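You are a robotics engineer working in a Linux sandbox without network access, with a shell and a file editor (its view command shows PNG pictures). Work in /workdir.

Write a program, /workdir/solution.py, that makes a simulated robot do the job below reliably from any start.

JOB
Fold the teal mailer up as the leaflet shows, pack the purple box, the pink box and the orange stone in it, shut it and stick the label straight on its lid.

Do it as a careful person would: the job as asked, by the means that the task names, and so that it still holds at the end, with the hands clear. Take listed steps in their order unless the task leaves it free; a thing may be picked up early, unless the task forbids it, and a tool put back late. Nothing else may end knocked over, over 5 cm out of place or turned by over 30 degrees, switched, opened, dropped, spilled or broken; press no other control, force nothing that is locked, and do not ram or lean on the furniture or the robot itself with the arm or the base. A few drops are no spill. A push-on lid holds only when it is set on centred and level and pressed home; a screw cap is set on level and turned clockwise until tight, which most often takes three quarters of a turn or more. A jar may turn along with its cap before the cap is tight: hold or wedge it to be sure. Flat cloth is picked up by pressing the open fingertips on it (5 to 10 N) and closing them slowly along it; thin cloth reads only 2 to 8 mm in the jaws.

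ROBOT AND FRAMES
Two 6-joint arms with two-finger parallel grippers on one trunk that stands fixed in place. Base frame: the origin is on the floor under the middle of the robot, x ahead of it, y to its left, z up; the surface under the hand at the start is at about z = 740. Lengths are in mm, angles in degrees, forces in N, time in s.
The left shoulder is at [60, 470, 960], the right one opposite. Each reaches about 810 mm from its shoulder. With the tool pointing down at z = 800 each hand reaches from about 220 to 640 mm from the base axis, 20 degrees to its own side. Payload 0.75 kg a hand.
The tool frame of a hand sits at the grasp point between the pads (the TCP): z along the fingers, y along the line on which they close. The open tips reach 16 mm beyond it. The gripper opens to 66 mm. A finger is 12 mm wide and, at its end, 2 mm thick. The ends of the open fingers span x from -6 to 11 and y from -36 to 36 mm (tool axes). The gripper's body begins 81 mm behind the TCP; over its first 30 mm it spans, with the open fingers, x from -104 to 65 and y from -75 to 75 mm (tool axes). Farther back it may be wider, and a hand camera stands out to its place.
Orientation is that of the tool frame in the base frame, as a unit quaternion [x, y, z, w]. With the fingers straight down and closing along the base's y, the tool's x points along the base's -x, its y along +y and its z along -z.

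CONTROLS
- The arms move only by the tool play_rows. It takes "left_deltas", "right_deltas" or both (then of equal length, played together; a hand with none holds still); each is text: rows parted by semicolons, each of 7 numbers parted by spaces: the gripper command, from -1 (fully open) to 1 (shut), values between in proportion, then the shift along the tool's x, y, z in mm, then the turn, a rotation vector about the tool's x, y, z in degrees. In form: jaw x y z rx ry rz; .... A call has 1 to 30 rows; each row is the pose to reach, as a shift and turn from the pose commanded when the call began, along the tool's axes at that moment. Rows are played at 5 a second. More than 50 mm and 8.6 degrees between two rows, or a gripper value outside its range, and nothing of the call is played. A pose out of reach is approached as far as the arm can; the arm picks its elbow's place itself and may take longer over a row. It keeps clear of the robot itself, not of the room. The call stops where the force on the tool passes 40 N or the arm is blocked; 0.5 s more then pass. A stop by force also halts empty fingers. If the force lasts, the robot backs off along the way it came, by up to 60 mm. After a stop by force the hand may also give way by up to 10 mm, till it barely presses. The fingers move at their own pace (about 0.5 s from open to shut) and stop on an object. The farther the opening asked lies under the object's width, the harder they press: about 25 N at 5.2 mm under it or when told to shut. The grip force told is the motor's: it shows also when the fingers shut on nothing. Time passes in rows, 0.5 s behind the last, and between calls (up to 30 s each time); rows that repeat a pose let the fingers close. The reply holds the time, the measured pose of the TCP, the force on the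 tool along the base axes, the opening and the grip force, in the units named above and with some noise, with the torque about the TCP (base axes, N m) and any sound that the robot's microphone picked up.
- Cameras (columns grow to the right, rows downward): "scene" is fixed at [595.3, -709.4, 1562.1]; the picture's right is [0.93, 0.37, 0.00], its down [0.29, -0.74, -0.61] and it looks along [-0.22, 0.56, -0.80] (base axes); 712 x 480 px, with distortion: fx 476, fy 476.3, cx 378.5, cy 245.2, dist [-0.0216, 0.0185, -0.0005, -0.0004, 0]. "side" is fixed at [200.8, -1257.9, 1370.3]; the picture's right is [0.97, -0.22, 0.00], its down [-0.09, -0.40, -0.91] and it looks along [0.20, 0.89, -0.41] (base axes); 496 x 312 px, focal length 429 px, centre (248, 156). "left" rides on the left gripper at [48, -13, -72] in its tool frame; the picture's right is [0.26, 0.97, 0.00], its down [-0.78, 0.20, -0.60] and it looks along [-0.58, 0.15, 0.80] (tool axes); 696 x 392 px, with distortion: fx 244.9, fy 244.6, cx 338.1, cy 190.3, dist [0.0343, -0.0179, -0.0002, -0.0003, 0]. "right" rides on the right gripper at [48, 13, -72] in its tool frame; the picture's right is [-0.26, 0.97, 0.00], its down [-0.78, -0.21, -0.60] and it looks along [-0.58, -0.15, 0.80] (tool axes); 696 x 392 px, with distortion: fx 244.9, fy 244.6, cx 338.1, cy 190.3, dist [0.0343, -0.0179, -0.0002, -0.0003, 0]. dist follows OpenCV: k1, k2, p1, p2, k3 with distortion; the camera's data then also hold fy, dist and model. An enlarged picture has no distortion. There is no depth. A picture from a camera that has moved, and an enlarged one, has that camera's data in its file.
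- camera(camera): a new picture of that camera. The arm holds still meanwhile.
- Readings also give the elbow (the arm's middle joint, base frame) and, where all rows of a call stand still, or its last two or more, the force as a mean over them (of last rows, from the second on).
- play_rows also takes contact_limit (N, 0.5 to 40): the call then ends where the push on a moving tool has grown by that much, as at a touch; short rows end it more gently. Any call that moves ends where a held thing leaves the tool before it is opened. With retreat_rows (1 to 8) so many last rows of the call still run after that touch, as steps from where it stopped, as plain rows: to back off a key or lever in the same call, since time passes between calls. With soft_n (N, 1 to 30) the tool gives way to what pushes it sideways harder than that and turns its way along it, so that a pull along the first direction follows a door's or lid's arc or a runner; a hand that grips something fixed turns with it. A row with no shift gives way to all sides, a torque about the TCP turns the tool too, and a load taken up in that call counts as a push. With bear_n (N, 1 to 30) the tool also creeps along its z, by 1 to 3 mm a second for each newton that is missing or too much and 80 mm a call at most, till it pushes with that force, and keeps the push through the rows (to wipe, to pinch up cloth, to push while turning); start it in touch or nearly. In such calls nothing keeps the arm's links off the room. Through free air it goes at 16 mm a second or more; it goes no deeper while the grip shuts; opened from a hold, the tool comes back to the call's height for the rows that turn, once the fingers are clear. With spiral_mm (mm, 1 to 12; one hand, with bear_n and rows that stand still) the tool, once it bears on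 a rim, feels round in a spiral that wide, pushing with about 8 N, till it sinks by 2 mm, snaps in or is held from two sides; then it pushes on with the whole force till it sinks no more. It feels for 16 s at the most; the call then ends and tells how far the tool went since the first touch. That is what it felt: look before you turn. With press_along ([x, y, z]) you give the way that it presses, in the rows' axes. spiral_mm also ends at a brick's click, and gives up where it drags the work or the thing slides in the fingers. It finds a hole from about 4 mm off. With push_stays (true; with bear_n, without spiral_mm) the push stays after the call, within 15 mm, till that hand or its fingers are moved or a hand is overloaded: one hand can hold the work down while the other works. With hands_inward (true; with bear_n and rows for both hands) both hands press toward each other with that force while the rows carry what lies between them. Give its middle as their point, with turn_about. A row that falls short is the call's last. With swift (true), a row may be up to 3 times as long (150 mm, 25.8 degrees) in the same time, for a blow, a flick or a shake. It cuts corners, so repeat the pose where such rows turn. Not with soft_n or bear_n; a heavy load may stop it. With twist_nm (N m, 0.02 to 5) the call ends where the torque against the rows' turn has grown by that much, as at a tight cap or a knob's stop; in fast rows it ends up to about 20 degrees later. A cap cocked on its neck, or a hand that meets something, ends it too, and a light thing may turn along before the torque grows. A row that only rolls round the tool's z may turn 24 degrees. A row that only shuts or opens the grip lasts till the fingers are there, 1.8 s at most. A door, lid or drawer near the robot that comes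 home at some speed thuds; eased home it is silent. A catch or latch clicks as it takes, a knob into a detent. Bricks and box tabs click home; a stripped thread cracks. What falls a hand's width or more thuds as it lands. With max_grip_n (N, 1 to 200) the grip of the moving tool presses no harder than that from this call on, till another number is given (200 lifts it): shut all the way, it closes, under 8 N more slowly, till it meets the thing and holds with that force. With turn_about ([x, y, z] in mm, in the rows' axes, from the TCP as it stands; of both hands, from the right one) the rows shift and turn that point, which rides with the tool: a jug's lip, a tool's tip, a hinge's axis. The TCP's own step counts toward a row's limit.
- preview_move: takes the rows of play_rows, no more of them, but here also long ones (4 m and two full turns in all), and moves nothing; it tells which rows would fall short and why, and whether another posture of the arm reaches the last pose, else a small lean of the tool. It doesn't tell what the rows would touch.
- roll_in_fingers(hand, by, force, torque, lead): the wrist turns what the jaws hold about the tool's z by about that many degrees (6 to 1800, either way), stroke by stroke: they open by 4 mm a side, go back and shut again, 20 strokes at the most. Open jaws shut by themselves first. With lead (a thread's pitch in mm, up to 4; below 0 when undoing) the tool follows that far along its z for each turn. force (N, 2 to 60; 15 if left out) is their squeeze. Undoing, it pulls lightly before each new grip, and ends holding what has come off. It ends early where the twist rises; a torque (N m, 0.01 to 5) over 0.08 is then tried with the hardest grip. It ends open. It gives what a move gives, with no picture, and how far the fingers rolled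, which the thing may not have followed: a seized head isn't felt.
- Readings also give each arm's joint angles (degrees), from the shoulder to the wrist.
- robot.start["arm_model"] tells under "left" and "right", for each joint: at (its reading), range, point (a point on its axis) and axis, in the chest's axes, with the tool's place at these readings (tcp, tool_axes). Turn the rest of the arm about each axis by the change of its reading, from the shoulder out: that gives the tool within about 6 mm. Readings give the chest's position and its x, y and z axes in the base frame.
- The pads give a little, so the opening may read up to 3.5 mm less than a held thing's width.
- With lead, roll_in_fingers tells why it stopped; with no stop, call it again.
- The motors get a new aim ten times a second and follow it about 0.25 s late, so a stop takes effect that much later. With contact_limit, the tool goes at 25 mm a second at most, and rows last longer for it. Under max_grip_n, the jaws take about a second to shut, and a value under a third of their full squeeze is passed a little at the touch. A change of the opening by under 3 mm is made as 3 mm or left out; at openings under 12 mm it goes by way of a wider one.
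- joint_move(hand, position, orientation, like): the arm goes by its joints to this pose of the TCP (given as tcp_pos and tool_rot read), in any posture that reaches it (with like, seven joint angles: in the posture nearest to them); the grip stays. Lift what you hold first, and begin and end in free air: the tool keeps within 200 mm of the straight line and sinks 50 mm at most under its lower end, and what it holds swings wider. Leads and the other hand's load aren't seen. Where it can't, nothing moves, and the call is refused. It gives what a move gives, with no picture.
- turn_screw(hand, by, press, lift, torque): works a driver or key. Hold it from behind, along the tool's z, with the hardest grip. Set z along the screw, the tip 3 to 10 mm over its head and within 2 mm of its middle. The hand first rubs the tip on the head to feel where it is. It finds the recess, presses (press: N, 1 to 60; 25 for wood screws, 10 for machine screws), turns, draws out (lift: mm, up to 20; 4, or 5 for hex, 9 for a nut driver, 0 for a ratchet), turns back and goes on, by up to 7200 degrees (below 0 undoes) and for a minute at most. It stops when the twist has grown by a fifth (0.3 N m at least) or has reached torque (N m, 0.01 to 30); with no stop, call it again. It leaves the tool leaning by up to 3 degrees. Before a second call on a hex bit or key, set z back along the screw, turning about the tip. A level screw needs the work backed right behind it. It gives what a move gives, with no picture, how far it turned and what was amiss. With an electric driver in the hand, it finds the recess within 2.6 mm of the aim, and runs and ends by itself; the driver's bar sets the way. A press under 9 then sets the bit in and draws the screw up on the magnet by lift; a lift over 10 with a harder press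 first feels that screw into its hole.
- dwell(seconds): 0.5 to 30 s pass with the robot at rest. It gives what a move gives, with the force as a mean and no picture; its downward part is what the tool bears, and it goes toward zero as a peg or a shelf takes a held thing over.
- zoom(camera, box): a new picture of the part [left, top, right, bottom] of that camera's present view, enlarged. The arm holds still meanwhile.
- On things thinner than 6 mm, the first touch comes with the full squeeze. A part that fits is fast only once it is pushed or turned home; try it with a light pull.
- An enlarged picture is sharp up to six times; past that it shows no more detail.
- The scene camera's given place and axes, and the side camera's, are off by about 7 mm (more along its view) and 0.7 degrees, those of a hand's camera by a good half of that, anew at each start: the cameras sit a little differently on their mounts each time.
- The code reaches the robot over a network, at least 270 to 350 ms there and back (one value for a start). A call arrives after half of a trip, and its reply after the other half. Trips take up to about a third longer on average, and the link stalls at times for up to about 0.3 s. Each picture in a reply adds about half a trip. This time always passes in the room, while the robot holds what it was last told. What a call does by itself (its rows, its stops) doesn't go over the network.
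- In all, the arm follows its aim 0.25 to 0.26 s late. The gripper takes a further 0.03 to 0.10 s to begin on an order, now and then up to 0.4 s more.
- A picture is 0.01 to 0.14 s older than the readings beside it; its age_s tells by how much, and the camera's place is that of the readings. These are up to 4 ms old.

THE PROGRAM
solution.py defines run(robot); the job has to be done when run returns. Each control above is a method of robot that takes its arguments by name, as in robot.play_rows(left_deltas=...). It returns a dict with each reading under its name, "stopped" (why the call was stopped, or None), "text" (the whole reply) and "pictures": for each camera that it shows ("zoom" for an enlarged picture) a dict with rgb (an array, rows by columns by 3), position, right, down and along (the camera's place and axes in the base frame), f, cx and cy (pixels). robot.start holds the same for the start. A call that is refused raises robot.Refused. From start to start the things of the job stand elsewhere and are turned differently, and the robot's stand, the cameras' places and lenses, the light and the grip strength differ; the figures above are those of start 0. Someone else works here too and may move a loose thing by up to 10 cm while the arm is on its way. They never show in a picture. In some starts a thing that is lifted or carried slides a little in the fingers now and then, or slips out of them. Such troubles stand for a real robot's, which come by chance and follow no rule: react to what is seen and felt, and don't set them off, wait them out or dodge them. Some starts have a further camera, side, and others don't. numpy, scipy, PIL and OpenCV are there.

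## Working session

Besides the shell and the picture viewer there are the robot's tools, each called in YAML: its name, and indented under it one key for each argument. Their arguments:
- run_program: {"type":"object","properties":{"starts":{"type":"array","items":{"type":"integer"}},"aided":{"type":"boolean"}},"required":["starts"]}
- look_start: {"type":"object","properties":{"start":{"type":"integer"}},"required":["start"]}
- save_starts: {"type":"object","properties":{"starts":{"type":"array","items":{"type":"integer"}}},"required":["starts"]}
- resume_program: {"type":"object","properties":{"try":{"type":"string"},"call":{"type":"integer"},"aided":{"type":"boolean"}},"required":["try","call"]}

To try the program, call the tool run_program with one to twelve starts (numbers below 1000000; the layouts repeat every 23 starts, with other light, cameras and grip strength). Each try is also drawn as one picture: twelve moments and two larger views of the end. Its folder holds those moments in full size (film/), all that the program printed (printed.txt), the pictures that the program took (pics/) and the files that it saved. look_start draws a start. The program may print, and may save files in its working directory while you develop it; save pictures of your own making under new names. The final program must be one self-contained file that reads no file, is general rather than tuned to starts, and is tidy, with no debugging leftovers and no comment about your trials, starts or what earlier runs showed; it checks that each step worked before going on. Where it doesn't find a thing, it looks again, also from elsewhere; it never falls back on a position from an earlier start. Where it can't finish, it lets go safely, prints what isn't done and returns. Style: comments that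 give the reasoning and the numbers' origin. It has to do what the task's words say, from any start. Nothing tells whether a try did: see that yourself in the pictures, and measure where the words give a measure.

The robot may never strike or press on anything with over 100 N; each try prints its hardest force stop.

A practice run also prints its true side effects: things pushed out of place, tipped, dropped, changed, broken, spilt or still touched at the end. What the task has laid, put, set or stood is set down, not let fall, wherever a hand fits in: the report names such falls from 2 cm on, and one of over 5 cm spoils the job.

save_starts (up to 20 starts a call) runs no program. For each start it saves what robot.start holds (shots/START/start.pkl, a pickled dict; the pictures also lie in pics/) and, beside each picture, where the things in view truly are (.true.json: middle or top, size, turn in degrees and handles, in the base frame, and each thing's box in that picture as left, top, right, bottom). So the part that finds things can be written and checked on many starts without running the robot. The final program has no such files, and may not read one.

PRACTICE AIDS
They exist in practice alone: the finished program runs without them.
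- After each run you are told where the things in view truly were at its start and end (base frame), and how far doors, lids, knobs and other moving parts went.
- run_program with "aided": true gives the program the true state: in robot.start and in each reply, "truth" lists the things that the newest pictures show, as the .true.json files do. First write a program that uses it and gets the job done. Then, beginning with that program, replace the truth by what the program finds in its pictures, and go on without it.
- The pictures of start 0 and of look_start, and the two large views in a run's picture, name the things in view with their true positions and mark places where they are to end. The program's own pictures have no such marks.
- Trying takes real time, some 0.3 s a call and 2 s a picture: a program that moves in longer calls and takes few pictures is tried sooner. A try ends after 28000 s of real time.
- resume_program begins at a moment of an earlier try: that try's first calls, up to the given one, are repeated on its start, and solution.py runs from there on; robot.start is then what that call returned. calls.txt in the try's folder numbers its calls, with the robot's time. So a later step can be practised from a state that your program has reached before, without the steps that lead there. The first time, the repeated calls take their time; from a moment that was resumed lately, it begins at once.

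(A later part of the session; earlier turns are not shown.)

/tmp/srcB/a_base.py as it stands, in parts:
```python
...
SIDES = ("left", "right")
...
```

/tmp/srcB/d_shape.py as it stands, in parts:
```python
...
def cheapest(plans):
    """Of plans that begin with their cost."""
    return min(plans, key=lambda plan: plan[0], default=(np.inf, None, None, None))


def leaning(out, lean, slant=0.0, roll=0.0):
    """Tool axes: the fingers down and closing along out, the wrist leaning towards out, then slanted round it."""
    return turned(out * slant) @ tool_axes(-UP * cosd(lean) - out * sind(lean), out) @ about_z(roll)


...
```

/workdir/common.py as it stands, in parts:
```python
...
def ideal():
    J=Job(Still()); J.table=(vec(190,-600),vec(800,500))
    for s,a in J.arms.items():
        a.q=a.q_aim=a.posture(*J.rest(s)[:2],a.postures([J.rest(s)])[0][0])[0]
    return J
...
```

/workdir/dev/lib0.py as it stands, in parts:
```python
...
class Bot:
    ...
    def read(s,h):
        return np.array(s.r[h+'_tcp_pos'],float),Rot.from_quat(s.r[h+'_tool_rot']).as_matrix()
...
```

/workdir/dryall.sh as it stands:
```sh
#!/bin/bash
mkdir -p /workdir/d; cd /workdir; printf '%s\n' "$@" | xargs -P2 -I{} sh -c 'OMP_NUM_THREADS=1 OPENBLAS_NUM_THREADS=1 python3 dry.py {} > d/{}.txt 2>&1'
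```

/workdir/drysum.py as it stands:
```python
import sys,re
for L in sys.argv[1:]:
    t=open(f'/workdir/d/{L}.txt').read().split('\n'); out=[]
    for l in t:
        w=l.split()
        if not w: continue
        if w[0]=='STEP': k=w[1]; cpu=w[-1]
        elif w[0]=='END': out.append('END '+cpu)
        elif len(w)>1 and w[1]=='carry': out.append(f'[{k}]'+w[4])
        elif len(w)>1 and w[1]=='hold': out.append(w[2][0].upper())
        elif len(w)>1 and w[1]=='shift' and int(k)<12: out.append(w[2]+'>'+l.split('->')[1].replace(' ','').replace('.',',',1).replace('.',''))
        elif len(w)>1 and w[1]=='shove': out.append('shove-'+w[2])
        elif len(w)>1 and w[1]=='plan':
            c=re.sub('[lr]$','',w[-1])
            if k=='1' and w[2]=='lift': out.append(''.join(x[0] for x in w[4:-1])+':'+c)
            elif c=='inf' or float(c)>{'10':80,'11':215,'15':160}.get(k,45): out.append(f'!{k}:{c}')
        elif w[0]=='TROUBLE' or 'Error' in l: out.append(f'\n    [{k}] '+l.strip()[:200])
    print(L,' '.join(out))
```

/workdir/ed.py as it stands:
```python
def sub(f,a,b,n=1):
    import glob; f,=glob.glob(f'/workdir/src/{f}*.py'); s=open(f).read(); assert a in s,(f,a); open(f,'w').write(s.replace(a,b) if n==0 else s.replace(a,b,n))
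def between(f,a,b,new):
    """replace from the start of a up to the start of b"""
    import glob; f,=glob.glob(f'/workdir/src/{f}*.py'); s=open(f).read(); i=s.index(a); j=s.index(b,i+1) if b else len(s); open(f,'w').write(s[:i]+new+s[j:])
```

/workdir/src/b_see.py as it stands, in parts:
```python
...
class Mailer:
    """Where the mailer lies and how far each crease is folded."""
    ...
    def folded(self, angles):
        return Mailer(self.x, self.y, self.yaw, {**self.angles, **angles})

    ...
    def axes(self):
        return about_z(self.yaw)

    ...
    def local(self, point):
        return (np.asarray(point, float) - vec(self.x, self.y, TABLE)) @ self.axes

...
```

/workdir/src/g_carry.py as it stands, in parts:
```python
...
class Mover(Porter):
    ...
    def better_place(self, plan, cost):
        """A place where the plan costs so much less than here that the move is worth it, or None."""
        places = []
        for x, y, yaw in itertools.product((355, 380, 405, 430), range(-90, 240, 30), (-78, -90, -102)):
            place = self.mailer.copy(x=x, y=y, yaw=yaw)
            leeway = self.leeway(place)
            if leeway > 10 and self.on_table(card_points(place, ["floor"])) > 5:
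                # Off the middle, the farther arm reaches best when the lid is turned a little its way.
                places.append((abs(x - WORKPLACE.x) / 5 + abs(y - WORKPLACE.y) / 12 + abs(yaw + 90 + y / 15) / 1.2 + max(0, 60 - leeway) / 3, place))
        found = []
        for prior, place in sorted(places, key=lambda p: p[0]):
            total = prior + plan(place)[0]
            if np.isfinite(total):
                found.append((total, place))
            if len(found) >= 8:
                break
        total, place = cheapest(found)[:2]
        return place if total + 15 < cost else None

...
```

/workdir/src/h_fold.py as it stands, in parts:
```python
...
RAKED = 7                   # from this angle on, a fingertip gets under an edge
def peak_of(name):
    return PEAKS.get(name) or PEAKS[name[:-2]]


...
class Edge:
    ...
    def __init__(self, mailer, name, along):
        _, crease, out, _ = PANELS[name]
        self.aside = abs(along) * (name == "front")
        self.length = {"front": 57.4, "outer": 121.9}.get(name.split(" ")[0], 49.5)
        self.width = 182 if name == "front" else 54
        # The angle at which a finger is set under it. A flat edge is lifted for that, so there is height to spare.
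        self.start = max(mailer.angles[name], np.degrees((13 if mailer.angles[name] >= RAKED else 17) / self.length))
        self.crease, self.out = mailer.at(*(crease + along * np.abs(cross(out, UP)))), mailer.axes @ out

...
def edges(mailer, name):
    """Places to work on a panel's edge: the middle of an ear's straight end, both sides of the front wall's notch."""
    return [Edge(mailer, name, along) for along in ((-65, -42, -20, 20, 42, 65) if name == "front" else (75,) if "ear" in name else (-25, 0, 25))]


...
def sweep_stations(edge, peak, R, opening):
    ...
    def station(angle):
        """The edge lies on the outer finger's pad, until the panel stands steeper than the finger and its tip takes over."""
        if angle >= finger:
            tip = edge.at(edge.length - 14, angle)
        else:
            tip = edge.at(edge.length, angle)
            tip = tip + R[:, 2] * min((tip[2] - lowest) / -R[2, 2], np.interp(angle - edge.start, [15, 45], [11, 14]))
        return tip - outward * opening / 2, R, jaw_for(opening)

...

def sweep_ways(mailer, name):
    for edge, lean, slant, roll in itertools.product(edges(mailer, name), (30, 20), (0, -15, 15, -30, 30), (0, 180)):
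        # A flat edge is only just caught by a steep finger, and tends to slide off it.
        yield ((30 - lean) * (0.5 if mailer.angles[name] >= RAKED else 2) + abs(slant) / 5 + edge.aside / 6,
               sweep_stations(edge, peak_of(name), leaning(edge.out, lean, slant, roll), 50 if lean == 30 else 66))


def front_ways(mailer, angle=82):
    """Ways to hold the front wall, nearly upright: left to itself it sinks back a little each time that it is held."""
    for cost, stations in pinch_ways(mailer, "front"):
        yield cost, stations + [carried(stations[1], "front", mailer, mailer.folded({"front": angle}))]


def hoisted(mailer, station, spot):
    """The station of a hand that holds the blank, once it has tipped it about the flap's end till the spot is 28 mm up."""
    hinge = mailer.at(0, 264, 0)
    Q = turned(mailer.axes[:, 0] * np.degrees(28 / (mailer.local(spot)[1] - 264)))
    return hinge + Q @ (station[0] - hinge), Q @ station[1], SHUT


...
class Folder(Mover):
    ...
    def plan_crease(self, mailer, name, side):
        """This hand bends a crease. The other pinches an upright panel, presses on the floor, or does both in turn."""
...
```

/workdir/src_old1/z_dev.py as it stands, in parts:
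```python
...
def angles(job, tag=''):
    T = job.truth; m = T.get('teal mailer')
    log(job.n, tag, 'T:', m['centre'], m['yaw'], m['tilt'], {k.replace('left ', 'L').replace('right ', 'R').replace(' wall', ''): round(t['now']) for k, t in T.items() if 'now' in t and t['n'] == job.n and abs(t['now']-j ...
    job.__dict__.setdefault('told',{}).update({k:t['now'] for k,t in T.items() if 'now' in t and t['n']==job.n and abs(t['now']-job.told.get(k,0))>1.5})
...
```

```bash
cd /workdir; sed -n 1,378p src/b_see.py
```

```text
# ---------------------------------------------------------------- pictures

class View:
    """A picture with its camera. p and R (right, down, along) are the best known true pose."""

    def __init__(self, picture, white=1.0):
        self.readings = None     # of a hand camera: the side, its joint angles and the way they last moved
        self.fingers = False     # and where its own fingers may show
        self.rgb = np.asarray(picture["rgb"])[..., :3]
        self.p = np.array(picture["position"], float)
        self.R = nearest_rotation(np.column_stack([picture["right"], picture["down"], picture["along"]]).astype(float))
        self.f = vec(picture["f"], picture.get("fy", picture["f"]))
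        self.centre = vec(picture["cx"], picture["cy"]) - 0.5
        self.dist = np.array(picture.get("dist", np.zeros(5)), float)
        self.balance(white)

    def balance(self, white):
        """Work out the colours, given how grey looks to this camera."""
        smooth = cv2.GaussianBlur((self.rgb / white).astype(np.float32), (0, 0), 0.6)
        red, green, blue = smooth[..., 0], smooth[..., 1], smooth[..., 2]
        # The card has half as much red as green and blue, under any of the lights; greys give 0.
        self.teal = (0.7 * green + 0.3 * blue - red) / (green + red + 30)
        self.hue = np.log((smooth[..., ::2] + 5) / (smooth[..., 1:2] + 5))
        self.bright = smooth.max(2)
        self.red = red
        # The robot and the feeder are black or dark grey, and tell nothing about what is behind them.
        self.blind = (self.bright < 60) | ((self.bright < 125) & (np.abs(self.hue).max(2) < 0.18))
        self.card = np.where(self.teal > 0.12, 1.0, -1.0 * ~self.blind).astype(np.float32)

    def seen(self, image, points):
        """An image's values at these points of the room; NaN where they are out of view."""
        ahead = (points - self.p) @ self.R[:, 2] > 0.45 * np.linalg.norm(points - self.p, axis=-1)
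        return sample(image, np.where(ahead[..., None], self.project(points), -99))

    def project(self, points, p=None, R=None):
        local = (points - (self.p if p is None else p)) @ (self.R if R is None else R)
        depth = np.maximum(local[..., 2], 1e-3)
        x, y = local[..., 0] / depth, local[..., 1] / depth
        k1, k2, p1, p2, k3 = self.dist
        r = np.minimum(x * x + y * y, 3.2)       # beyond the picture's corners the polynomial folds back
        gain = 1 + r * (k1 + r * (k2 + r * k3))
        return np.stack([x * gain + 2 * p1 * x * y + p2 * (r + 2 * x * x),
                         y * gain + p1 * (r + 2 * y * y) + 2 * p2 * x * y], -1) * self.f + self.centre

    def rays(self, pixels):
        K = np.array([[self.f[0], 0, self.centre[0]], [0, self.f[1], self.centre[1]], [0, 0, 1]])
        flat = cv2.undistortPoints(np.asarray(pixels, float).reshape(-1, 1, 2), K, self.dist)[:, 0]
        return np.c_[flat, np.ones(len(flat))] @ self.R.T

    def on_plane(self, pixels, z):
        rays = self.rays(pixels)
        return self.p + rays * ((z - self.p[2]) / np.minimum(rays[:, 2:], -1e-3))


def sample(image, pixels):
    """Bilinear lookup; NaN outside the picture."""
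    pixels = np.clip(pixels, -1e4, 1e4).astype(np.float32)
    shape = pixels.shape[:-1]
    if pixels.size == 0:
        return np.zeros(shape + image.shape[2:], np.float32)
    grid = pixels if pixels.ndim == 3 else pixels.reshape(-1, 1, 2)
    found = cv2.remap(image.astype(np.float32, copy=False), grid, None, cv2.INTER_LINEAR, borderValue=(np.nan,) * 4)
    return found.reshape(shape + image.shape[2:])


# ---------------------------------------------------------------- the mailer

# The blank in its own frame: origin in the middle of the floor panel, X to the right along the
# box, Y towards the lid. Measured on rectified pictures of the flat card, which is 3 mm thick.
CARD = 3.0
HALF_X, HALF_Y, WALL = 93.3, 52.6, 58.0
TAGS = {"L": -1, "R": 1}


def mirrored(half):
    return half + [(-x, y) for x, y in half[::-1] if x]


def panels():
    """name: (parent, a point on its crease, the way from the crease into the panel, outline)."""
    made = {
        "floor": (None, (0, 0), (0, 1), mirrored([(HALF_X, -HALF_Y), (HALF_X, HALF_Y)])),
        "front": ("floor", (0, -HALF_Y), (0, -1), mirrored([(0, -100), (7, -103), (10, -110), (91, -110), (91, -HALF_Y)])),
        "back": ("floor", (0, HALF_Y), (0, 1), mirrored([(91, HALF_Y), (91, 111.5)])),
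        "lid": ("back", (0, 110.7), (0, 1), mirrored([(83, 111.5), (83, 213)])),
        "flap": ("lid", (0, 211.7), (0, 1), mirrored([(78, 213), (78, 240), (76, 250), (71, 257.5), (63, 262.5), (54, 264)])),
    }
    ear = [(91, 55), (135, 55), (139.5, 59), (139.5, 93), (114, 108), (91, 108.5)]
    for tag, s in TAGS.items():
        for name, parent, crease, outline in (
                ("front ear", "front", 90.0, [(x, -y) for x, y in ear]),
                ("back ear", "back", 90.0, ear),
                ("wing", "lid", 82.0, [(83, 113), (100, 118.5), (110, 126.5), (120, 139), (132, 157), (132, 189), (83, 205)]),
                ("outer", "floor", HALF_X, [(HALF_X, -54), (152.5, -54), (152.5, 54), (HALF_X, 54)]),
                ("top", "outer " + tag, 151.3, [(152.5, -50), (158.2, -49.7), (158.2, 49.7), (152.5, 50)]),
                ("inner", "top " + tag, 158.2, [(158.2, -49.7), (215.2, -46.7), (215.2, 46.7), (158.2, 49.7)])):
            made[f"{name} {tag}"] = (parent, (s * crease, 0), (s, 0), [(s * x, y) for x, y in outline])
    return {name: (parent, vec(*at, 0), vec(*way, 0), np.array(outline, float))
            for name, (parent, at, way, outline) in made.items()}


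PANELS = panels()


def rim_samples():
    """For each panel, points every 4 mm round it, their outward normals, and whether the edge is cut there or creased."""
    found = {}
    for name, (_, _, _, outline) in PANELS.items():
        turn = np.sign(cv2.contourArea(outline.astype(np.float32), True))
        points, normals = [], []
        for a, b in zip(outline, np.roll(outline, -1, 0)):
            length = np.linalg.norm(b - a)
            if length >= 7:
                along = (b - a) / length
                for t in np.linspace(2.5, length - 2.5, max(1, int(length / 4))):
                    points.append(np.r_[a + along * t, 0])
                    normals.append(vec(along[1], -along[0], 0) * turn)
        creases = [(at, way) for other, (parent, at, way, _) in PANELS.items() if parent and name in (parent, other)]
        found[name] = np.array(points), np.array(normals), np.all([np.abs((points - at) @ way) > 2 for at, way in creases], axis=0)
    return found


RIMS = rim_samples()


def branch(name):
    """A panel with all that hang on it."""
    return [name] + [n for child, (parent, *_) in PANELS.items() if parent == name for n in branch(child)]


def side_panels(tag):
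    """All that makes up a finished side wall."""
    return branch("outer " + tag) + ["front ear " + tag, "back ear " + tag]


class Mailer:
    """Where the mailer lies and how far each crease is folded."""

    def __init__(self, x, y, yaw, angles=None):
        self.x, self.y, self.yaw = x, y, yaw
        self.angles = dict(angles or {name: 0.0 for name in PANELS if name != "floor"})

    def copy(self, **changes):
        made = Mailer(self.x, self.y, self.yaw, self.angles)
        made.__dict__.update(changes)
        return made

    def folded(self, angles):
        return Mailer(self.x, self.y, self.yaw, {**self.angles, **angles})

    @property
    def axes(self):
        return about_z(self.yaw)

    def locked(self):
        """The tags of the sides that are rolled and locked."""
        return [tag for tag in TAGS if self.angles["inner " + tag] > 75]

    def at(self, x, y, z):
        """A point of the box's frame (z above the table) in the robot's frame."""
        return self.axes @ vec(x, y, z) + vec(self.x, self.y, TABLE)

    def local(self, point):
        return (np.asarray(point, float) - vec(self.x, self.y, TABLE)) @ self.axes

    def frames(self):
        """For each panel the rotation and shift that take the flat blank's mid-plane to its place."""
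        frames = {"floor": (self.axes, vec(self.x, self.y, TABLE + CARD / 2))}
        for name, (parent, crease, way, _) in PANELS.items():
            if parent:
                R, t = frames[parent]
                fold = turned(cross(way, UP) * self.angles[name])
                frames[name] = (R @ fold, t + R @ (crease - fold @ crease))
        return frames

    def on(self, name, x, y, z=0.0):
        """Where the blank's point (x, y) on this panel is, z off its mid-plane towards the inner face."""
        R, t = self.frames()[name]
        return R @ vec(x, y, z) + t


def inside(outline, points):
    """Which of the 2D points lie in the polygon."""
    a, b = outline, np.roll(outline, -1, 0)
    x, y = points[:, :1], points[:, 1:2]
    straddles = (a[:, 1] > y) != (b[:, 1] > y)
    with np.errstate(divide="ignore", invalid="ignore"):
        beyond = x < a[:, 0] + (y - a[:, 1]) * (b[:, 0] - a[:, 0]) / (b[:, 1] - a[:, 1])
    return (straddles & beyond).sum(1) % 2 == 1


def surface_samples(name):
    outline = PANELS[name][3]
    grid = np.stack(np.meshgrid(*[np.arange(a + 8, b, 18) for a, b in zip(outline.min(0), outline.max(0))]), -1).reshape(-1, 2)
    grid = grid[inside(outline, grid)]
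    return np.vstack([RIMS[name][0][::2], np.c_[grid, np.zeros(len(grid))]])


SURFACES = {name: surface_samples(name) for name in PANELS}


def card_points(mailer, names=PANELS):
    frames = mailer.frames()
    return np.vstack([SURFACES[name] @ frames[name][0].T + frames[name][1] for name in names])


def card_along(frames, eye, points):
    """How far along the ray from the eye through each point (1 = the point) the first panel lies."""
    first = np.full(len(points), np.inf)
    for name, (R, t) in frames.items():
        origin, rays = (eye - t) @ R, (points - eye) @ R
        outline = PANELS[name][3]
        for face in (-CARD / 2, CARD / 2):
            with np.errstate(divide="ignore", invalid="ignore"):
                reach = (face - origin[2]) / rays[:, 2]
            hits = origin[:2] + rays[:, :2] * reach[:, None]
            near = np.flatnonzero((reach > 0) & (reach < first) & (hits > outline.min(0)).all(1) & (hits < outline.max(0)).all(1))
            near = near[inside(outline, hits[near])]
            first[near] = reach[near]
    return first


def edge_points(mailer, view, p, R):
    """The points of the card's faces that lie on its outline in this view, and those of cut edges that show within it.

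    Returns their panel's name, their place on the blank, their pixels, the edge's normal there, and which are cuts."""
    frames = mailer.frames()
    parts = []
    for name, (Q, t) in frames.items():
        rim, out, cut = RIMS[name]
        face = rim + UP * CARD / 2 * np.sign((p - t) @ Q[:, 2])
        parts.append((np.full(len(rim), name), face, face @ Q.T + t, rim, rim @ Q.T + t, out @ Q.T, np.cross(out, UP) @ Q.T, cut))
    columns = [np.concatenate(column) for column in zip(*parts)]
    pixels = view.project(columns[2], p, R)
    keep = ((columns[2] - p) @ R[:, 2] > 25) & (pixels > 4).all(1) & (pixels < np.subtract(view.teal.shape[::-1], 5)).all(1)
    names, spots, points, rims, middles, normals, tangents, cut = (column[keep] for column in columns)
    sight = (points - p) / np.linalg.norm(points - p, axis=1)[:, None]
    side = np.cross(tangents, sight)
    side /= np.linalg.norm(side, axis=1)[:, None] + 1e-9
    facing = (side * normals).sum(1)
    side *= np.sign(facing)[:, None]
    outline = np.isinf(card_along(frames, p, points + 4 * side))
    cut = cut & ~outline & (middles[:, 2] > TABLE + 12) & ((normals * sight).sum(1) < -0.3)
    cut[cut] = card_along(frames, p, middles[cut] + normals[cut]) > 1
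    spots, points = np.where(cut[:, None], rims, spots), np.where(cut[:, None], middles, points)
    pixels = view.project(points, p, R)
    along = view.project(points + 0.5 * tangents, p, R) - pixels
    across = np.c_[along[:, 1], -along[:, 0]] / (np.linalg.norm(along, axis=1)[:, None] + 1e-9)
    across *= np.sign((across * (view.project(points + 0.5 * side, p, R) - pixels)).sum(1))[:, None]
    keep = cut | (outline & (np.abs(facing) > 0.15))
    return names[keep], spots[keep], pixels[keep], across[keep], cut[keep]


def teal_edges(view, pixels, across, cut, reach):
    """Along each normal the nearest strong step from teal to something that is not the (black) robot.

    For a cut edge it is the nearest brown line with teal on both sides."""
    steps = np.arange(-reach - 4, reach + 4.1, 0.5)
    line = pixels[:, None] + across[:, None] * steps[None, :, None]
    teal, red = sample(view.teal, line), sample(view.red, line)
    banks = np.minimum(teal[:, :-16], teal[:, 16:])
    drop = np.nan_to_num(np.where(cut[:, None], banks - teal[:, 8:-8], teal[:, 6:-10] - teal[:, 10:-6]))
    clean = np.where(cut[:, None], (banks > 0.13) & (teal[:, 8:-8] < 0.1), (teal[:, 2:-14] > 0.13) & (teal[:, 14:-2] < 0.08) & (red[:, 16:] > 62))
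    rank = np.where(clean, drop * (1 - 0.4 * np.abs(steps[8:-8]) / reach), 0)
    best, rows = rank.argmax(1), np.arange(len(pixels))
    window = np.clip(best[:, None] + np.arange(-3, 4), 0, drop.shape[1] - 1)
    weight = np.maximum(drop[rows[:, None], window], 0) ** 2 + 1e-9
    offset = (weight * steps[8:-8][window]).sum(1) / weight.sum(1)
    return pixels + across * offset[:, None], rank[rows, best] > 0.05


def fit_mailer(mailer, views, loose, camera_sigma, reaches=(24, 14, 8, 5, 3, 3)):
    """Fit the mailer's outline to the views.

    loose maps "x", "y", "yaw" and crease names to how far each may be off (one sigma); each camera may be
    off by camera_sigma (mm, degrees). Returns the fitted mailer, the cameras' poses, and details of the fit."""
    keys = list(loose)
    sigma = np.r_[[loose[k] for k in keys], np.tile(np.repeat(camera_sigma, 3), len(views))]
    x = np.zeros(len(sigma))

    def state(x):
        made = mailer.copy()
        for key, change in zip(keys, x):
            if key in made.angles:
                made.angles[key] += change
            else:
                setattr(made, key, getattr(made, key) + change)
        shifts = x[len(keys):].reshape(-1, 6)
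        return made, [(v.p + d[:3], turned(d[3:]) @ v.R) for v, d in zip(views, shifts)]

    def misses(x, matches):
        made, poses = state(x)
        frames = made.frames()
        out = []
        for view, pose, (groups, spots, target, across) in zip(views, poses, matches):
            points = np.empty_like(spots)
            for name, rows in groups.items():
                points[rows] = spots[rows] @ frames[name][0].T + frames[name][1]
            out.append(((view.project(points, *pose) - target) * across).sum(1))
        return np.concatenate(out)

    for reach in reaches:
        made, poses = state(x)
        matches, expected = [], 0
        for view, pose in zip(views, poses):
            names, spots, pixels, across, cut = edge_points(made, view, *pose)
            target, seen = teal_edges(view, pixels, across, cut, reach)
            expected += int(((sample(view.red, pixels + 3 * across) > 62) | (sample(view.teal, pixels + 3 * across) > 0.13)).sum())
            groups = {name: np.flatnonzero(names[seen] == name) for name in set(names[seen])}
            matches.append((groups, spots[seen], target[seen], across[seen]))
        scale = max(0.7, reach / 5)
        for _ in range(2):
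            miss = misses(x, matches)
            J = np.column_stack([(misses(x + d, matches) - miss) / 0.02 for d in 0.02 * np.eye(len(x))])
            # Neighbouring points err alike, so a point counts as much as a pixel error of twice the scale.
            weight = 1 / (1 + (miss / scale) ** 2) / (2 * scale) ** 2
            information = (J.T * weight) @ J
            x = x - np.linalg.solve(information + np.diag(sigma ** -2.0), (J.T * weight) @ miss + x / sigma ** 2)
    good = int((np.abs(misses(x, matches)) < 1.5).sum())
    spread = np.sqrt(np.diag(np.linalg.inv(information + np.diag(sigma ** -2.0))))
    return (*state(x), dict(good=good, share=good / max(expected, 1), information=information, spread=dict(zip(keys, spread))))


def search_mailer(mailer, views):
    """The place within 130 mm and 45 degrees of the expected one where most of the card's surface looks teal."""
    shifts = np.stack(np.meshgrid(*[np.arange(-128.0, 129, 8)] * 2, [0]), -1).reshape(-1, 1, 3)
    best = (-np.inf, None)
    for turn in range(-44, 45, 4):
        points = card_points(mailer.copy(yaw=mailer.yaw + turn))[::6] + shifts
        score = sum(np.nan_to_num(view.seen(view.card, points)).mean(1) for view in views)
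        dx, dy, _ = shifts[score.argmax(), 0]
        best = max(best, (score.max(), mailer.copy(x=mailer.x + dx, y=mailer.y + dy, yaw=mailer.yaw + turn)), key=lambda b: b[0])
    return best[1]


def silhouette(view, mailer, names):
    mask, frames = np.zeros(view.card.shape, np.uint8), mailer.frames()
    for name in names:
        R, t = frames[name]
        cv2.fillPoly(mask, [np.round(np.clip(view.project(RIMS[name][0] @ R.T + t), -2000, 2000)).astype(np.int32)], 1)
    return mask


def scan_crease(mailer, views, name):
    """The mailer with this crease at the angle at which its panels best fill the teal that the others leave over."""
    others = [n for n in PANELS if n not in branch(name)]
    spare = [view.card * (1 - cv2.dilate(silhouette(view, mailer, others), np.ones((5, 5), np.uint8))) for view in views]

    def score(angle):
        # Where the views cannot tell, two pixels a degree keep the expected angle.
        shape = mailer.folded({name: angle})
        return sum((image * silhouette(view, shape, branch(name))).sum() for view, image in zip(views, spare)) - 2 * abs(angle - mailer.angles[name])

    return mailer.folded({name: max([mailer.angles[name], *range(0, 121, 3)], key=score)})


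def match_mailer(mailer, views, creases):
    """The mailer as these views show it, and how well it fits. Any angle is allowed for the named creases."""
    rigid = [name for tag in mailer.locked() for name in side_panels(tag) + ["front", "back"]]

    def fitted(mailer):
        moving = [name for name, angle in mailer.angles.items() if name in creases or (abs(angle) > 5 and name not in rigid)]
        loose = {"x": 15, "y": 15, "yaw": 6, **dict.fromkeys(moving, 4)}
        return fit_mailer(mailer, views, loose, (0.7, 0.15))[::2]      # calibrated, the cameras are good to 0.7 mm and 0.15 degrees

    for _ in range(1 + (len(creases) > 2)):
        for name in creases * (1 + (len(creases) > 2)):
            mailer = scan_crease(mailer, views, name)
        mailer, fit = fitted(mailer)
    # A panel that is seen against other card shows only by its cut edge, which the fit finds from up to 8 degrees off.
    for name, change in itertools.product(creases, (-16, 16)):
        if mailer.angles[name] > 20:
            other = fitted(mailer.folded({name: mailer.angles[name] + change}))
            if other[1]["share"] > fit["share"] + 0.06 and other[1]["good"] > 0.8 * fit["good"]:
                mailer, fit = other
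    return mailer, fit
```

```bash
cd /workdir; cat > /tmp/e.py <<'EOF'
from ed import *
sub('h_','''        # The angle at which a finger is set under it. A flat edge is lifted for that, so there is height to spare.
        self.start = max(mailer.angles[name], np.degrees((13 if mailer.angles[name] >= RAKED else 17) / self.length))
''','''        # The angle at which a finger is set under it. A flat edge is lifted for that, so the finger can go deeper.
        self.flat = mailer.angles[name] < RAKED
        self.start = max(mailer.angles[name], np.degrees((23 if self.flat else 13) / self.length))
''')
sub('h_','''np.interp(angle - edge.start, [15, 45], [11, 14]))''','''np.interp(angle - edge.start, [15, 45], [22 if edge.flat else 11, 14]))''')
between('h_','def sweep_ways','def front_ways','''def sweep_ways(mailer, name):
    """A flat edge would slide off a steep finger, and the lifted blank has to fit under the other finger."""
    hands = ((38, 60, 0), (30, 66, 4)) if mailer.angles[name] < RAKED else ((30, 50, 0), (20, 66, 5))
    for edge, (lean, opening, cost), slant, roll in itertools.product(edges(mailer, name), hands, (0, -15, 15, -30, 30), (0, 180)):
        yield cost + abs(slant) / 5 + edge.aside / 6, sweep_stations(edge, peak_of(name), leaning(edge.out, lean, slant, roll), opening)


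''')
sub('h_','till the spot is 28 mm up','till the spot is 32 mm up')
sub('h_','np.degrees(28 / (mailer','np.degrees(32 / (mailer')
EOF
PYTHONPATH=. python3 /tmp/e.py; sed -n '/^def sweep_stations/,/^def front_ways/p' src/h_fold.py
cat > t.py <<'EOF'
exec(open('common.py').read())
J=ideal()
for y in (0,60,150):
  for yaw in (-90,-102):
    row=[]
    for x in (355,380,405,430,455,480):
        m=Mailer(x,y,yaw).folded({'back ear L':91,'back ear R':91}); J.mailer=m
        r=cheapest(J.plan_crease(m,'front',s) for s in SIDES)
        if r[2] is None or np.isinf(r[0]): row.append('      --     '); continue
        R=r[2][1][1]; fin=np.degrees(np.arctan2(-R[2,2],R[:,2]@m.axes[:,1]))
        row.append(f'{r[0]:4.0f}{r[1][0]} f{fin:.0f} X{m.local(r[2][2][0])[0]:4.0f}')
    print(y,yaw,*row,sep=' | ')
EOF
time python3 t.py
```

```text
def sweep_stations(edge, peak, R, opening):
    outward = R[:, 1] * np.sign(R[:, 1] @ edge.out)
    finger = np.degrees(np.arctan2(-R[2, 2], -R[:, 2] @ edge.out))
    lowest = TABLE + 2 + low_corner(R)

    def station(angle):
        """The edge lies on the outer finger's pad, until the panel stands steeper than the finger and its tip takes over."""
        if angle >= finger:
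            tip = edge.at(edge.length - 14, angle)
        else:
            tip = edge.at(edge.length, angle)
            tip = tip + R[:, 2] * min((tip[2] - lowest) / -R[2, 2], np.interp(angle - edge.start, [15, 45], [22 if edge.flat else 11, 14]))
        return tip - outward * opening / 2, R, jaw_for(opening)

    arc = [station(a) for a in np.linspace(edge.start, peak, int(abs(peak - edge.start) * edge.length / 500) + 2)]
    # The finger comes down 10 mm beyond where the edge would be if it lay flat.
    outside = (arc[0][0] + edge.out * (10 + opening / 2 * (outward @ -edge.out) + (edge.at(edge.length, 0) - arc[0][0]) @ edge.out),) + arc[0][1:]
    return [raised(outside, 50), outside] + arc


def sweep_ways(mailer, name):
    """A flat edge would slide off a steep finger, and the lifted blank has to fit under the other finger."""
    hands = ((38, 60, 0), (30, 66, 4)) if mailer.angles[name] < RAKED else ((30, 50, 0), (20, 66, 5))
    for edge, (lean, opening, cost), slant, roll in itertools.product(edges(mailer, name), hands, (0, -15, 15, -30, 30), (0, 180)):
        yield cost + abs(slant) / 5 + edge.aside / 6, sweep_stations(edge, peak_of(name), leaning(edge.out, lean, slant, roll), opening)


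def front_ways(mailer, angle=82):
0 | -90 |       --      |       --      |   92r f59 X  64 |   54r f51 X  20 |   53r f51 X  42 |   59l f51 X -42
0 | -102 |       --      |       --      |   46l f51 X -65 |   52l f51 X -42 |   47r f51 X  20 |   52r f51 X  20
60 | -90 |       --      |       --      |   88r f56 X  41 |   51r f48 X  21 |   44r f48 X  21 |   45r f48 X  21
60 | -102 |       --      |       --      |   60l f52 X -65 |   46l f52 X -65 |   49r f48 X  43 |   50r f48 X  43
150 | -90 |       --      |       --      |   82r f56 X  64 |   36r f48 X  66 |   37r f48 X  66 |   41r f48 X  66
150 | -102 |       --      |       --      |       --      |   53r f56 X  41 |   51r f48 X  66 |   54r f48 X  66
real	0m27.918s
user	0m26.908s
sys	0m0.219s
```

```bash
cd /workdir; grep -n "WORKPLACE" src/*.py | head; cat > /tmp/e.py <<'EOF'
from ed import *
sub('g_','(355, 380, 405, 430), range','(355, 380, 405, 430, 455), range')
EOF
PYTHONPATH=. python3 /tmp/e.py; cat dry.py; time UNTIL=5 ./dryall.sh $(seq 0 22); python3 drysum.py $(seq 0 22)
```

```text
src/f_goods.py:5:WORKPLACE = Mailer(385, 30, -90)         # where both arms reach all parts of the blank best
src/f_goods.py:101:        thing, middle = self.things[name], WORKPLACE.at(0, 0, 0)
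src/f_goods.py:132:        thing, (near, far), workplace, berths = self.things[name], self.table, card_points(WORKPLACE), []
src/g_carry.py:138:                places.append((abs(x - WORKPLACE.x) / 5 + abs(y - WORKPLACE.y) / 12 + abs(yaw + 90 + y / 15) / 1.2 + max(0, 60 - leeway) / 3, place))
"""planning-only run of the whole job on an ideal robot: python3 dry.py layouts..."""
import runpy,pickle,sys,os,numpy as np,shutil,subprocess
D=f'/tmp/dry{os.getpid()}'; os.makedirs(D); os.chdir(D)
src=''.join(open(f).read() for f in sorted(__import__('glob').glob('/workdir/src/[a-z]_*.py')))
DRY=True; exec(compile(src,'sol','exec'))
T=pickle.load(open('/workdir/truths.pkl','rb')); ROOMS=pickle.load(open('/workdir/rooms2.pkl','rb'))
LOG=sys.stdout
START=pickle.load(open('/workdir/shots/22/start.pkl','rb'))
class Fake: Refused=RuntimeError; start=START
def call(self,name,**k):
    self.n=getattr(self,'n',0)+1; self.clicks=2; self.reply=dict(START,stopped=None,text=''); return self.reply
Rig.call=call
_send=Rig.send
def send(self,a,rows,options):
    _send(self,a,rows,options); a.q=a.q_aim.copy(); a.way=np.zeros(6); a.tcp,a.tcp_axes=a.chain(a.q)[:2]
    names=[f.name for f in traceback.extract_stack()]
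    a.opening=max(33*(1-a.jaw),20 if 'shift' in names else 9 if 'roll' in names else 2.4)
Rig.send=send
Surveyor.look=lambda self,c: None
Surveyor.locate=lambda self,*c,sides=SIDES: [self.peer(s,self.mailer.at(0,30,30),340,45) for s in sides]
Porter.recognise=lambda *a: 0
find_label=lambda *a: (JOB.things['label'],1)
find_stuck_label=lambda v,m: (Thing(m.at(STUCK_AT,0,LID+1),m.yaw,(100,92,1)),1)
def survey(J):
    t=T[L]; m=t['teal mailer']; J.mailer=Mailer(*m['centre'][:2],m['yaw']); mid,near,far=ROOMS[L]; J.table=(vec(*near),vec(800,far))
    J.things={n:Thing(t[n]['centre'],t[n]['yaw']+90*('stone' in n),s) for n,s in GOODS.items()}
    l=J.things['label']=Thing((*t['label']['centre'][:2],FEED-3),t['label']['yaw'],(*LABEL,8)); J.things['feeder']=feeder_of(l)
    foot=vec(mid[0]-88,mid[1],TABLE); lf=Thing((*mid,872),-90,(426,200,265))
    lf.solid=Solid([[foot+lf.axes@vec(*c,z) for c in oblong(213,y,188)] for y,z in ((-12,0),(122,268))]); J.things['leaflet']=lf
    J.overlook(480)
Surveyor.survey=survey
for L in map(int,sys.argv[1:]):
    print('LAYOUT',L); dev(Fake(),most=1,until=int(os.environ.get('UNTIL',99)))
shutil.rmtree(D)
0 purple>[638,279] [4](405,90,-102) L !4:64 
    [4] TROUBLE 92 the left hand cannot reach [371. 167. 862.] ['crease', 'sweep', 'go', 'joint_path']
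1 !4:48 orange>[423,-412] END cpu=4
2 [3](355,150,-102) pink>[425,-427] purple>[575,423] L [4](430,150,-90) L END cpu=17
3 [4](430,120,-102) orange>[342,-340] purple>[667,335] L !4:53 END cpu=4
4 [4](405,60,-102) orange>[417,-536] purple>[642,289] L !4:62 END cpu=3
5 [2](380,30,-90) L R [4](430,60,-90) L !4:51 END cpu=8
6 [3](355,120,-90) orange>[575,-362] pink>[325,-337] L [4](405,180,-78) L END cpu=17
7 [4](430,150,-90) orange>[425,-437] purple>[625,388] L END cpu=3
8 [4](430,180,-90) purple>[619,409] L END cpu=3
9 [4](430,150,-90) purple>[669,421] L END cpu=4
10 [3](380,60,-90) orange>[392,-460] purple>[617,290] L [4](430,60,-90) L !4:51 END cpu=15
11 END cpu=3
12 [4](430,30,-90) purple>[607,290] L !4:51 END cpu=4
13 !3:50 !4:68 orange>[336,-350] END cpu=3
14 orange>[400,-390] [4](430,150,-90) purple>[350,460] L END cpu=8
15 purple>[369,390] [4](430,180,-102) purple>[669,390] L !4:61 END cpu=7
16 [3](355,60,-90) pink>[363,-320] L [4](405,60,-78) L !4:48 END cpu=10
17 [3](355,210,-102) orange>[460,-335] purple>[585,390] L [4](405,210,-78) purple>[585,465] L END cpu=14
18 [4](430,30,-90) purple>[632,278] L !4:51 END cpu=3
19 [3](355,120,-102) L [4](430,150,-102) L !4:53 END cpu=8
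20 purple>[411,404] [2](380,60,-90) pink>[361,-421] L R [4](430,150,-90) L END cpu=18
21 [3](380,30,-90) purple>[600,293] L [4](430,30,-90) L !4:51 END cpu=10
22 [4](430,90,-90) purple>[625,303] L END cpu=3
real	4m43.245s
user	9m1.541s
sys	0m1.280s
```

```bash
cd /workdir; sed -n '/^class Arm/,$p' src/a_base.py
```

```text
class Arm:
    """One arm's kinematics, its calibration, and what was last commanded and read."""

    def __init__(self, side, start):
        self.side = side
        self.sign = 1 if side == "left" else -1
        model = start["arm_model"][side]
        chest = np.array(start["chest position"], float)
        self.home = np.array(model["at"], float)[JOINTS]
        self.points = np.array(model["point"], float)[JOINTS] + chest
        self.axes = np.array([unit(a) for a in np.array(model["axis"], float)[JOINTS]])
        self.limits = np.array(model["range"], float)[JOINTS] + [3, -3]
        self.home_tcp = np.array(model["tcp"], float) + chest
        self.home_axes = nearest_rotation(np.array(model["tool_axes"], float).T)
        self.error = np.zeros(30)
        self.way = np.zeros(6)                   # the direction in which each joint last moved
        self.extra_lead = np.zeros((2, 6))       # learnt on top of sag and friction, moving down and moving up
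        self.stops = []                          # postures in which the arm was stopped short, to be shunned
        self.q = self.home.copy()
        self.take(start)
        self.command = (self.tcp, self.tcp_axes)
        self.q_command = self.q.copy()
        self.q_aim = self.q.copy()
        self.jaw = jaw_for(self.opening)
        self.lens = vec(48.2, -12.8 * self.sign, -72.3)      # the hand camera in the tool frame
        self.lens_axes = nearest_rotation(np.array([[0.2564, -0.7758, -0.5765], [0.9665, 0.2058, 0.153], [0, -0.5965, 0.8026]]))
        if side == "right":
            self.lens_axes = np.diag([1, -1, 1]) @ self.lens_axes @ np.diag([-1, 1, 1])

    def chain(self, q):
        """TCP, tool axes, and each joint's point and axis."""
        R, t = np.eye(3), np.zeros(3)
        points, axes = np.empty((6, 3)), np.empty((6, 3))
        for i in range(6):
            points[i], axes[i] = R @ self.points[i] + t, R @ self.axes[i]
            R = R @ turned(self.axes[i] * (q[i] - self.home[i]))
            t = points[i] - R @ self.points[i]
        return R @ self.home_tcp + t, R @ self.home_axes, points, axes

    def load_signs(self, q):
        """Which way the hand's weight pushes each joint (a soft sign of its torque)."""
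        tcp, R, points, axes = self.chain(q)
        centre = tcp - 110 * R[:, 2] - 10 * R[:, 0]
        return np.tanh((np.cross(centre - points, -UP) * axes).sum(1) / 12)

    def lead(self, q, way):
        """How far the command has to lie beyond the joint angles q, for joints that move this way."""
        tcp, R, points, axes = self.chain(q)
        # Upper arm, forearm and hand: the last joint that carries each, its weight in N, and its middle.
        parts = ((1, 8, (points[1] + points[2]) / 2), (2, 8, (points[2] + points[4]) / 2), (5, 10, tcp - R @ vec(10, 0, 110)))
        torque = sum((np.cross(middle - points, -UP) * axes).sum(1) * weight / 1000 * (np.arange(6) <= last) for last, weight, middle in parts)
        return way * (FRICTION + 0.06 * np.abs(torque)) - SAG * torque + np.where(way > 0, self.extra_lead[1], self.extra_lead[0])

    def true_pose(self, q, error=None, way=None, load=None):
        e = self.error if error is None else error
        way = self.way if way is None else way
        load = self.load_signs(q) if load is None else load
        tcp, R = self.chain(q + e[ZERO] + e[LOAD_PLAY] * load - e[MOVE_PLAY] * way)[:2]
        foot = turned(e[FOOT][3:])
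        return self.points[0] + foot @ (tcp - self.points[0]) + e[FOOT][:3], foot @ R

    def solve(self, tcp, R, q):
        """Joint angles near q at which the readings would give this pose, and the miss in mm."""
        q = np.array(q, float)
        for _ in range(40):
            t, Q, points, axes = self.chain(q)
            miss = np.r_[tcp - t, 200 * cv2.Rodrigues(R @ Q.T)[0].ravel()]
            if np.abs(miss).max() < 0.05:
                break
            J = np.vstack([np.cross(axes, t - points).T, 200 * axes.T])
            step = np.degrees(np.linalg.solve(J.T @ J + 20 * np.eye(6), J.T @ miss))
            before, q = q, np.clip(q + step * min(1, 20 / np.abs(step).max()), *self.limits.T)
            if np.abs(q - before).max() < 0.002:
                break
        return q, float(np.linalg.norm(miss))

    def solve_true(self, tcp, R, q):
        """Readings near q at which the hand truly has this pose."""
        e = self.error
        foot = turned(e[FOOT][3:])
        tcp = self.points[0] + foot.T @ (tcp - e[FOOT][:3] - self.points[0])
        q, miss = self.solve(tcp, foot.T @ R, q + e[ZERO])
        return q - e[ZERO] - e[LOAD_PLAY] * self.load_signs(q), miss

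    def take(self, reply):
        side = self.side
        self.tcp = np.array(reply[side + "_tcp_pos"], float)
        self.tcp_axes = Rotation.from_quat(reply[side + "_tool_rot"]).as_matrix()
        self.force = np.array(reply[side + "_ft_force"], float)
        self.opening = float(reply[side + "_opening"])
        # The pose is read more finely than the joint angles are.
        q = self.solve(self.tcp, self.tcp_axes, np.array(reply[side + "_joint angles"], float)[JOINTS])[0]
        self.way = np.clip(self.way + (q - self.q) / 0.3 * (np.abs(q - self.q) > 0.06), -1, 1)
        self.q = q

    def camera_pose(self, q, error=None, way=None, load=None):
        seat = (self.error if error is None else error)[SEAT]
        tcp, R = self.true_pose(q, error, way, load)
        return tcp + R @ (self.lens + seat[:3]), R @ turned(seat[3:]) @ self.lens_axes

    def tip(self):
        """Where the point between the fingertips truly is, and the tool's axes."""
        tcp, R = self.true_pose(self.q)
        return tcp + R @ TIP, R

    def aim(self):
        """Where the fingertips were last sent."""
        tcp, R = self.true_pose(self.q_aim, way=np.zeros(6))
        return tcp + R @ TIP, R

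    def posture(self, tip, R, q=None):
        return self.solve_true(tip - R @ TIP, R, self.q if q is None else q)

    def postures(self, stations):
        """Joint angles for many stations at once, in closed form, and the room (mm) left to the arm's limits.

        The shoulder, elbow and wrist bend in one upright plane, and the wrist's three axes meet in a point."""
        tcp, R0, (_, shoulder, elbow, _, wrist, _), _ = self.chain(vec(0, 0, 90, 0, 0, 0))
        a, b = np.linalg.norm(elbow - shoulder), np.linalg.norm(wrist - elbow)
        crook = np.arctan2(*(elbow - shoulder)[::2])
        R = np.array([s[1] for s in stations])
        x, y, h = (np.array([s[0] for s in stations]) - R @ (TIP + R0.T @ (tcp - wrist)) - self.error[FOOT][:3] - shoulder).T
        span = np.sqrt(x * x + y * y + h * h)
        bend = np.arccos(np.clip((span ** 2 - a * a - b * b) / (2 * a * b), -1, 1))
        heading, upper = np.arctan2(y, x), np.arctan2(np.hypot(x, y), h) - np.arctan2(b * np.sin(bend), a + b * np.cos(bend))
        forearm = Rotation.from_euler("ZY", np.c_[heading, upper + bend - np.pi / 2])
        hand = (forearm.inv() * Rotation.from_matrix(R @ R0.T)).as_euler("XYX")
        mirror = vec(-self.sign, 1, 1, -self.sign, 1, -self.sign)
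        q = np.degrees(np.c_[heading, upper - crook, bend + crook, hand]) * mirror - self.error[ZERO]
        # A degree at a joint counts as 3 mm. The wrist must stay bent, or its two rolling joints would spin.
        room = 3 * np.minimum(np.minimum(q - self.limits[:, 0], self.limits[:, 1] - q)[:, [0, 1, 3, 4, 5]].min(1), q[:, 4] - 10)
        return q, np.minimum(room, np.minimum(a + b - 4 - span, span - 170))

    def pushing(self, station, force):
        """The station to aim at so that the tips, held back at this one, push with the force."""
        q = self.posture(*station[:2], self.q_aim)[0]
        tcp, R, points, axes = self.chain(q)
        bend = np.degrees(np.cross(axes, tcp + R @ TIP - points) @ force / 1000 / STIFFNESS)
        tcp, R = self.true_pose(np.clip(q + bend, *(self.limits + [3, -3]).T), way=np.zeros(6))
        return (tcp + R @ TIP, R) + tuple(station[2:])


class Rig:
    """The robot, moved in true fingertip poses."""

    def __init__(self, robot):
        self.robot = robot
        self.arms = {side: Arm(side, robot.start) for side in SIDES}
        self.reply = robot.start
        self.load = None         # what a hand is carrying, as a solid about its fingertips
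        self.clicks = 0

    def call(self, name, **arguments):
        self.reply = getattr(self.robot, name)(**arguments)
        if "left_tcp_pos" in self.reply:
            for arm in self.arms.values():
                arm.take(self.reply)
        self.clicks += str(self.reply.get("heard")).count("click")
        return self.reply

    def joint_path(self, arm, stations, step, turn, glide):
        """Joint angles and jaw, row by row, through stations (tip, axes[, jaw]) on straight lines.

        The jaw takes its new value as the hand sets out for a station, or glides to it on the way."""
        (tip, R), q, jaw, rows = arm.aim(), arm.q_aim, arm.jaw, []
        for station in stations:
            goal, Q = np.asarray(station[0], float), station[1]
            before, jaw = jaw, station[2] if len(station) > 2 else jaw
            swing, spread = turn_of(R.T @ Q), (jaw - before) * glide
            n = max(1, int(np.ceil(max(np.linalg.norm(goal - tip) / step, np.linalg.norm(swing) / turn, 33 * abs(spread) / step) - 0.01)))
            for f in np.arange(1, n + 1) / n:
                q, miss = arm.posture(tip + (goal - tip) * f, R @ turned(swing * f), q)
                if miss > 6:
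                    raise Trouble(f"the {arm.side} hand cannot reach {np.round(goal)}")
                rows.append((q, jaw - spread * (1 - f)))
            tip, R = goal, Q
        return rows

    def go(self, side, stations, step=30.0, turn=6.0, settle=False, glide=False, **options):
        """Lead a hand's fingertips through stations."""
        self.play(side, self.joint_path(self.arms[side], stations, step, turn, glide), settle, **options)

    def anchor(self, side):
        """Rows count from the last command, which no reading tells. In free air a move by the joints sets it anew."""
        arm = self.arms[side]
        tcp, R = arm.command
        like = np.zeros(7)
        like[JOINTS] = arm.q_command
        try:
            self.call("joint_move", hand=side, position=tcp.tolist(), orientation=Rotation.from_matrix(R).as_quat().tolist(), like=like.tolist())
        except self.robot.Refused:
            pass

    def play(self, side, path, settle=False, from_reading=False, free=True, **options):
        """Play a joint path, leading each joint by what its friction will cost. In free air that lead is learnt on."""
        arm, commands = self.arms[side], []
        last = arm.q - arm.error[MOVE_PLAY] * arm.way if from_reading else arm.q_aim
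        lead, way, run = arm.q_command - last, np.zeros(6), np.zeros(6)
        for q, jaw in path:
            change = q - last
            moving = np.abs(change) > 0.06
            run = np.where(moving, np.where(np.sign(change) == way, run, 0) + np.abs(change), run)
            way = np.where(moving, np.sign(change), way)
            last = np.where(moving, q, last)
            lead = np.where(moving, arm.lead(q, way) + arm.error[MOVE_PLAY] * way, lead)
            commands.append((q, last + lead, jaw))
        self.send(arm, commands, options)
        if free:
            way *= run > 1.5
            surprise = np.clip(arm.q_command - arm.q - arm.lead(arm.q, way), -0.5, 0.5)
            arm.extra_lead += 0.12 * surprise * np.array([way < 0, way > 0])
        if settle and np.linalg.norm(arm.tip()[0] - arm.aim()[0]) > 1.2:
            self.play(side, path[-1:], from_reading=True)

    @staticmethod
    def within_limits(arm, commands):
        """Rows as (aim, command, jaw, TCP, axes), split where a step would pass 50 mm or 8.6 degrees."""
        rows = [(arm.q_aim, arm.q_command, arm.jaw, *arm.command)]
        for aim, command, jaw in commands:
            old_aim, old, _, old_tcp, old_R = rows[-1]
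            tcp, R = arm.chain(command)[:2]
            swing = turn_of(old_R.T @ R)
            parts = int(np.ceil(max(1, np.linalg.norm(tcp - old_tcp) / 44, np.linalg.norm(swing) / 7.6)))
            rows += [(old_aim + f * (aim - old_aim), old + f * (command - old), jaw, old_tcp + f * (tcp - old_tcp), old_R @ turned(f * swing))
                     for f in np.arange(1, parts + 1) / parts]
        return rows[1:]

    def send(self, arm, commands, options):
        """Play rows of (aim, command, jaw), 30 at a call."""
        other = self.arms[other_side(arm.side)]
        resting = (other.q_aim, other.q_command, other.jaw)
        while commands:
            rows, (tcp, R) = self.within_limits(arm, commands), arm.command
            text = "; ".join(" ".join(f"{v:.3f}" for v in np.r_[jaw, R.T @ (p - tcp), turn_of(R.T @ Q)]) for _, _, jaw, p, Q in rows[:30])
            arm.q_aim, arm.q_command, arm.jaw, *arm.command = rows[:30][-1]
            reply = self.call("play_rows", **{arm.side + "_deltas": text}, **options)
            short = [each for each in self.arms.values() if reply["stopped"] or f"{each.side} hand out of reach" in reply["text"]]
            for each in short:
                # The robot has set its command back to where the tool was, and the arm has sagged from there.
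                each.q_aim, each.q_command = each.q.copy(), each.q + each.lead(each.q, np.zeros(6))
                each.command = each.chain(each.q_command)[:2]
                self.anchor(each.side)
            # Card that slides between half-open jaws counts as a lost load. That is no reason to stop.
            slipped = re.search(r"stopped in row (\d+)[^:]*: the held thing left", reply["text"])
            if short and (self.load or not slipped):
                arm.stops.append(arm.q)
                raise Trouble(f"the {arm.side} arm stopped short: {reply['stopped'] or 'out of reach'}")
            if slipped:
                self.send(other, [resting], {})
            commands = [row[:3] for row in rows[min(int(slipped[1]), len(rows) - 1) if slipped else 30:]]
```

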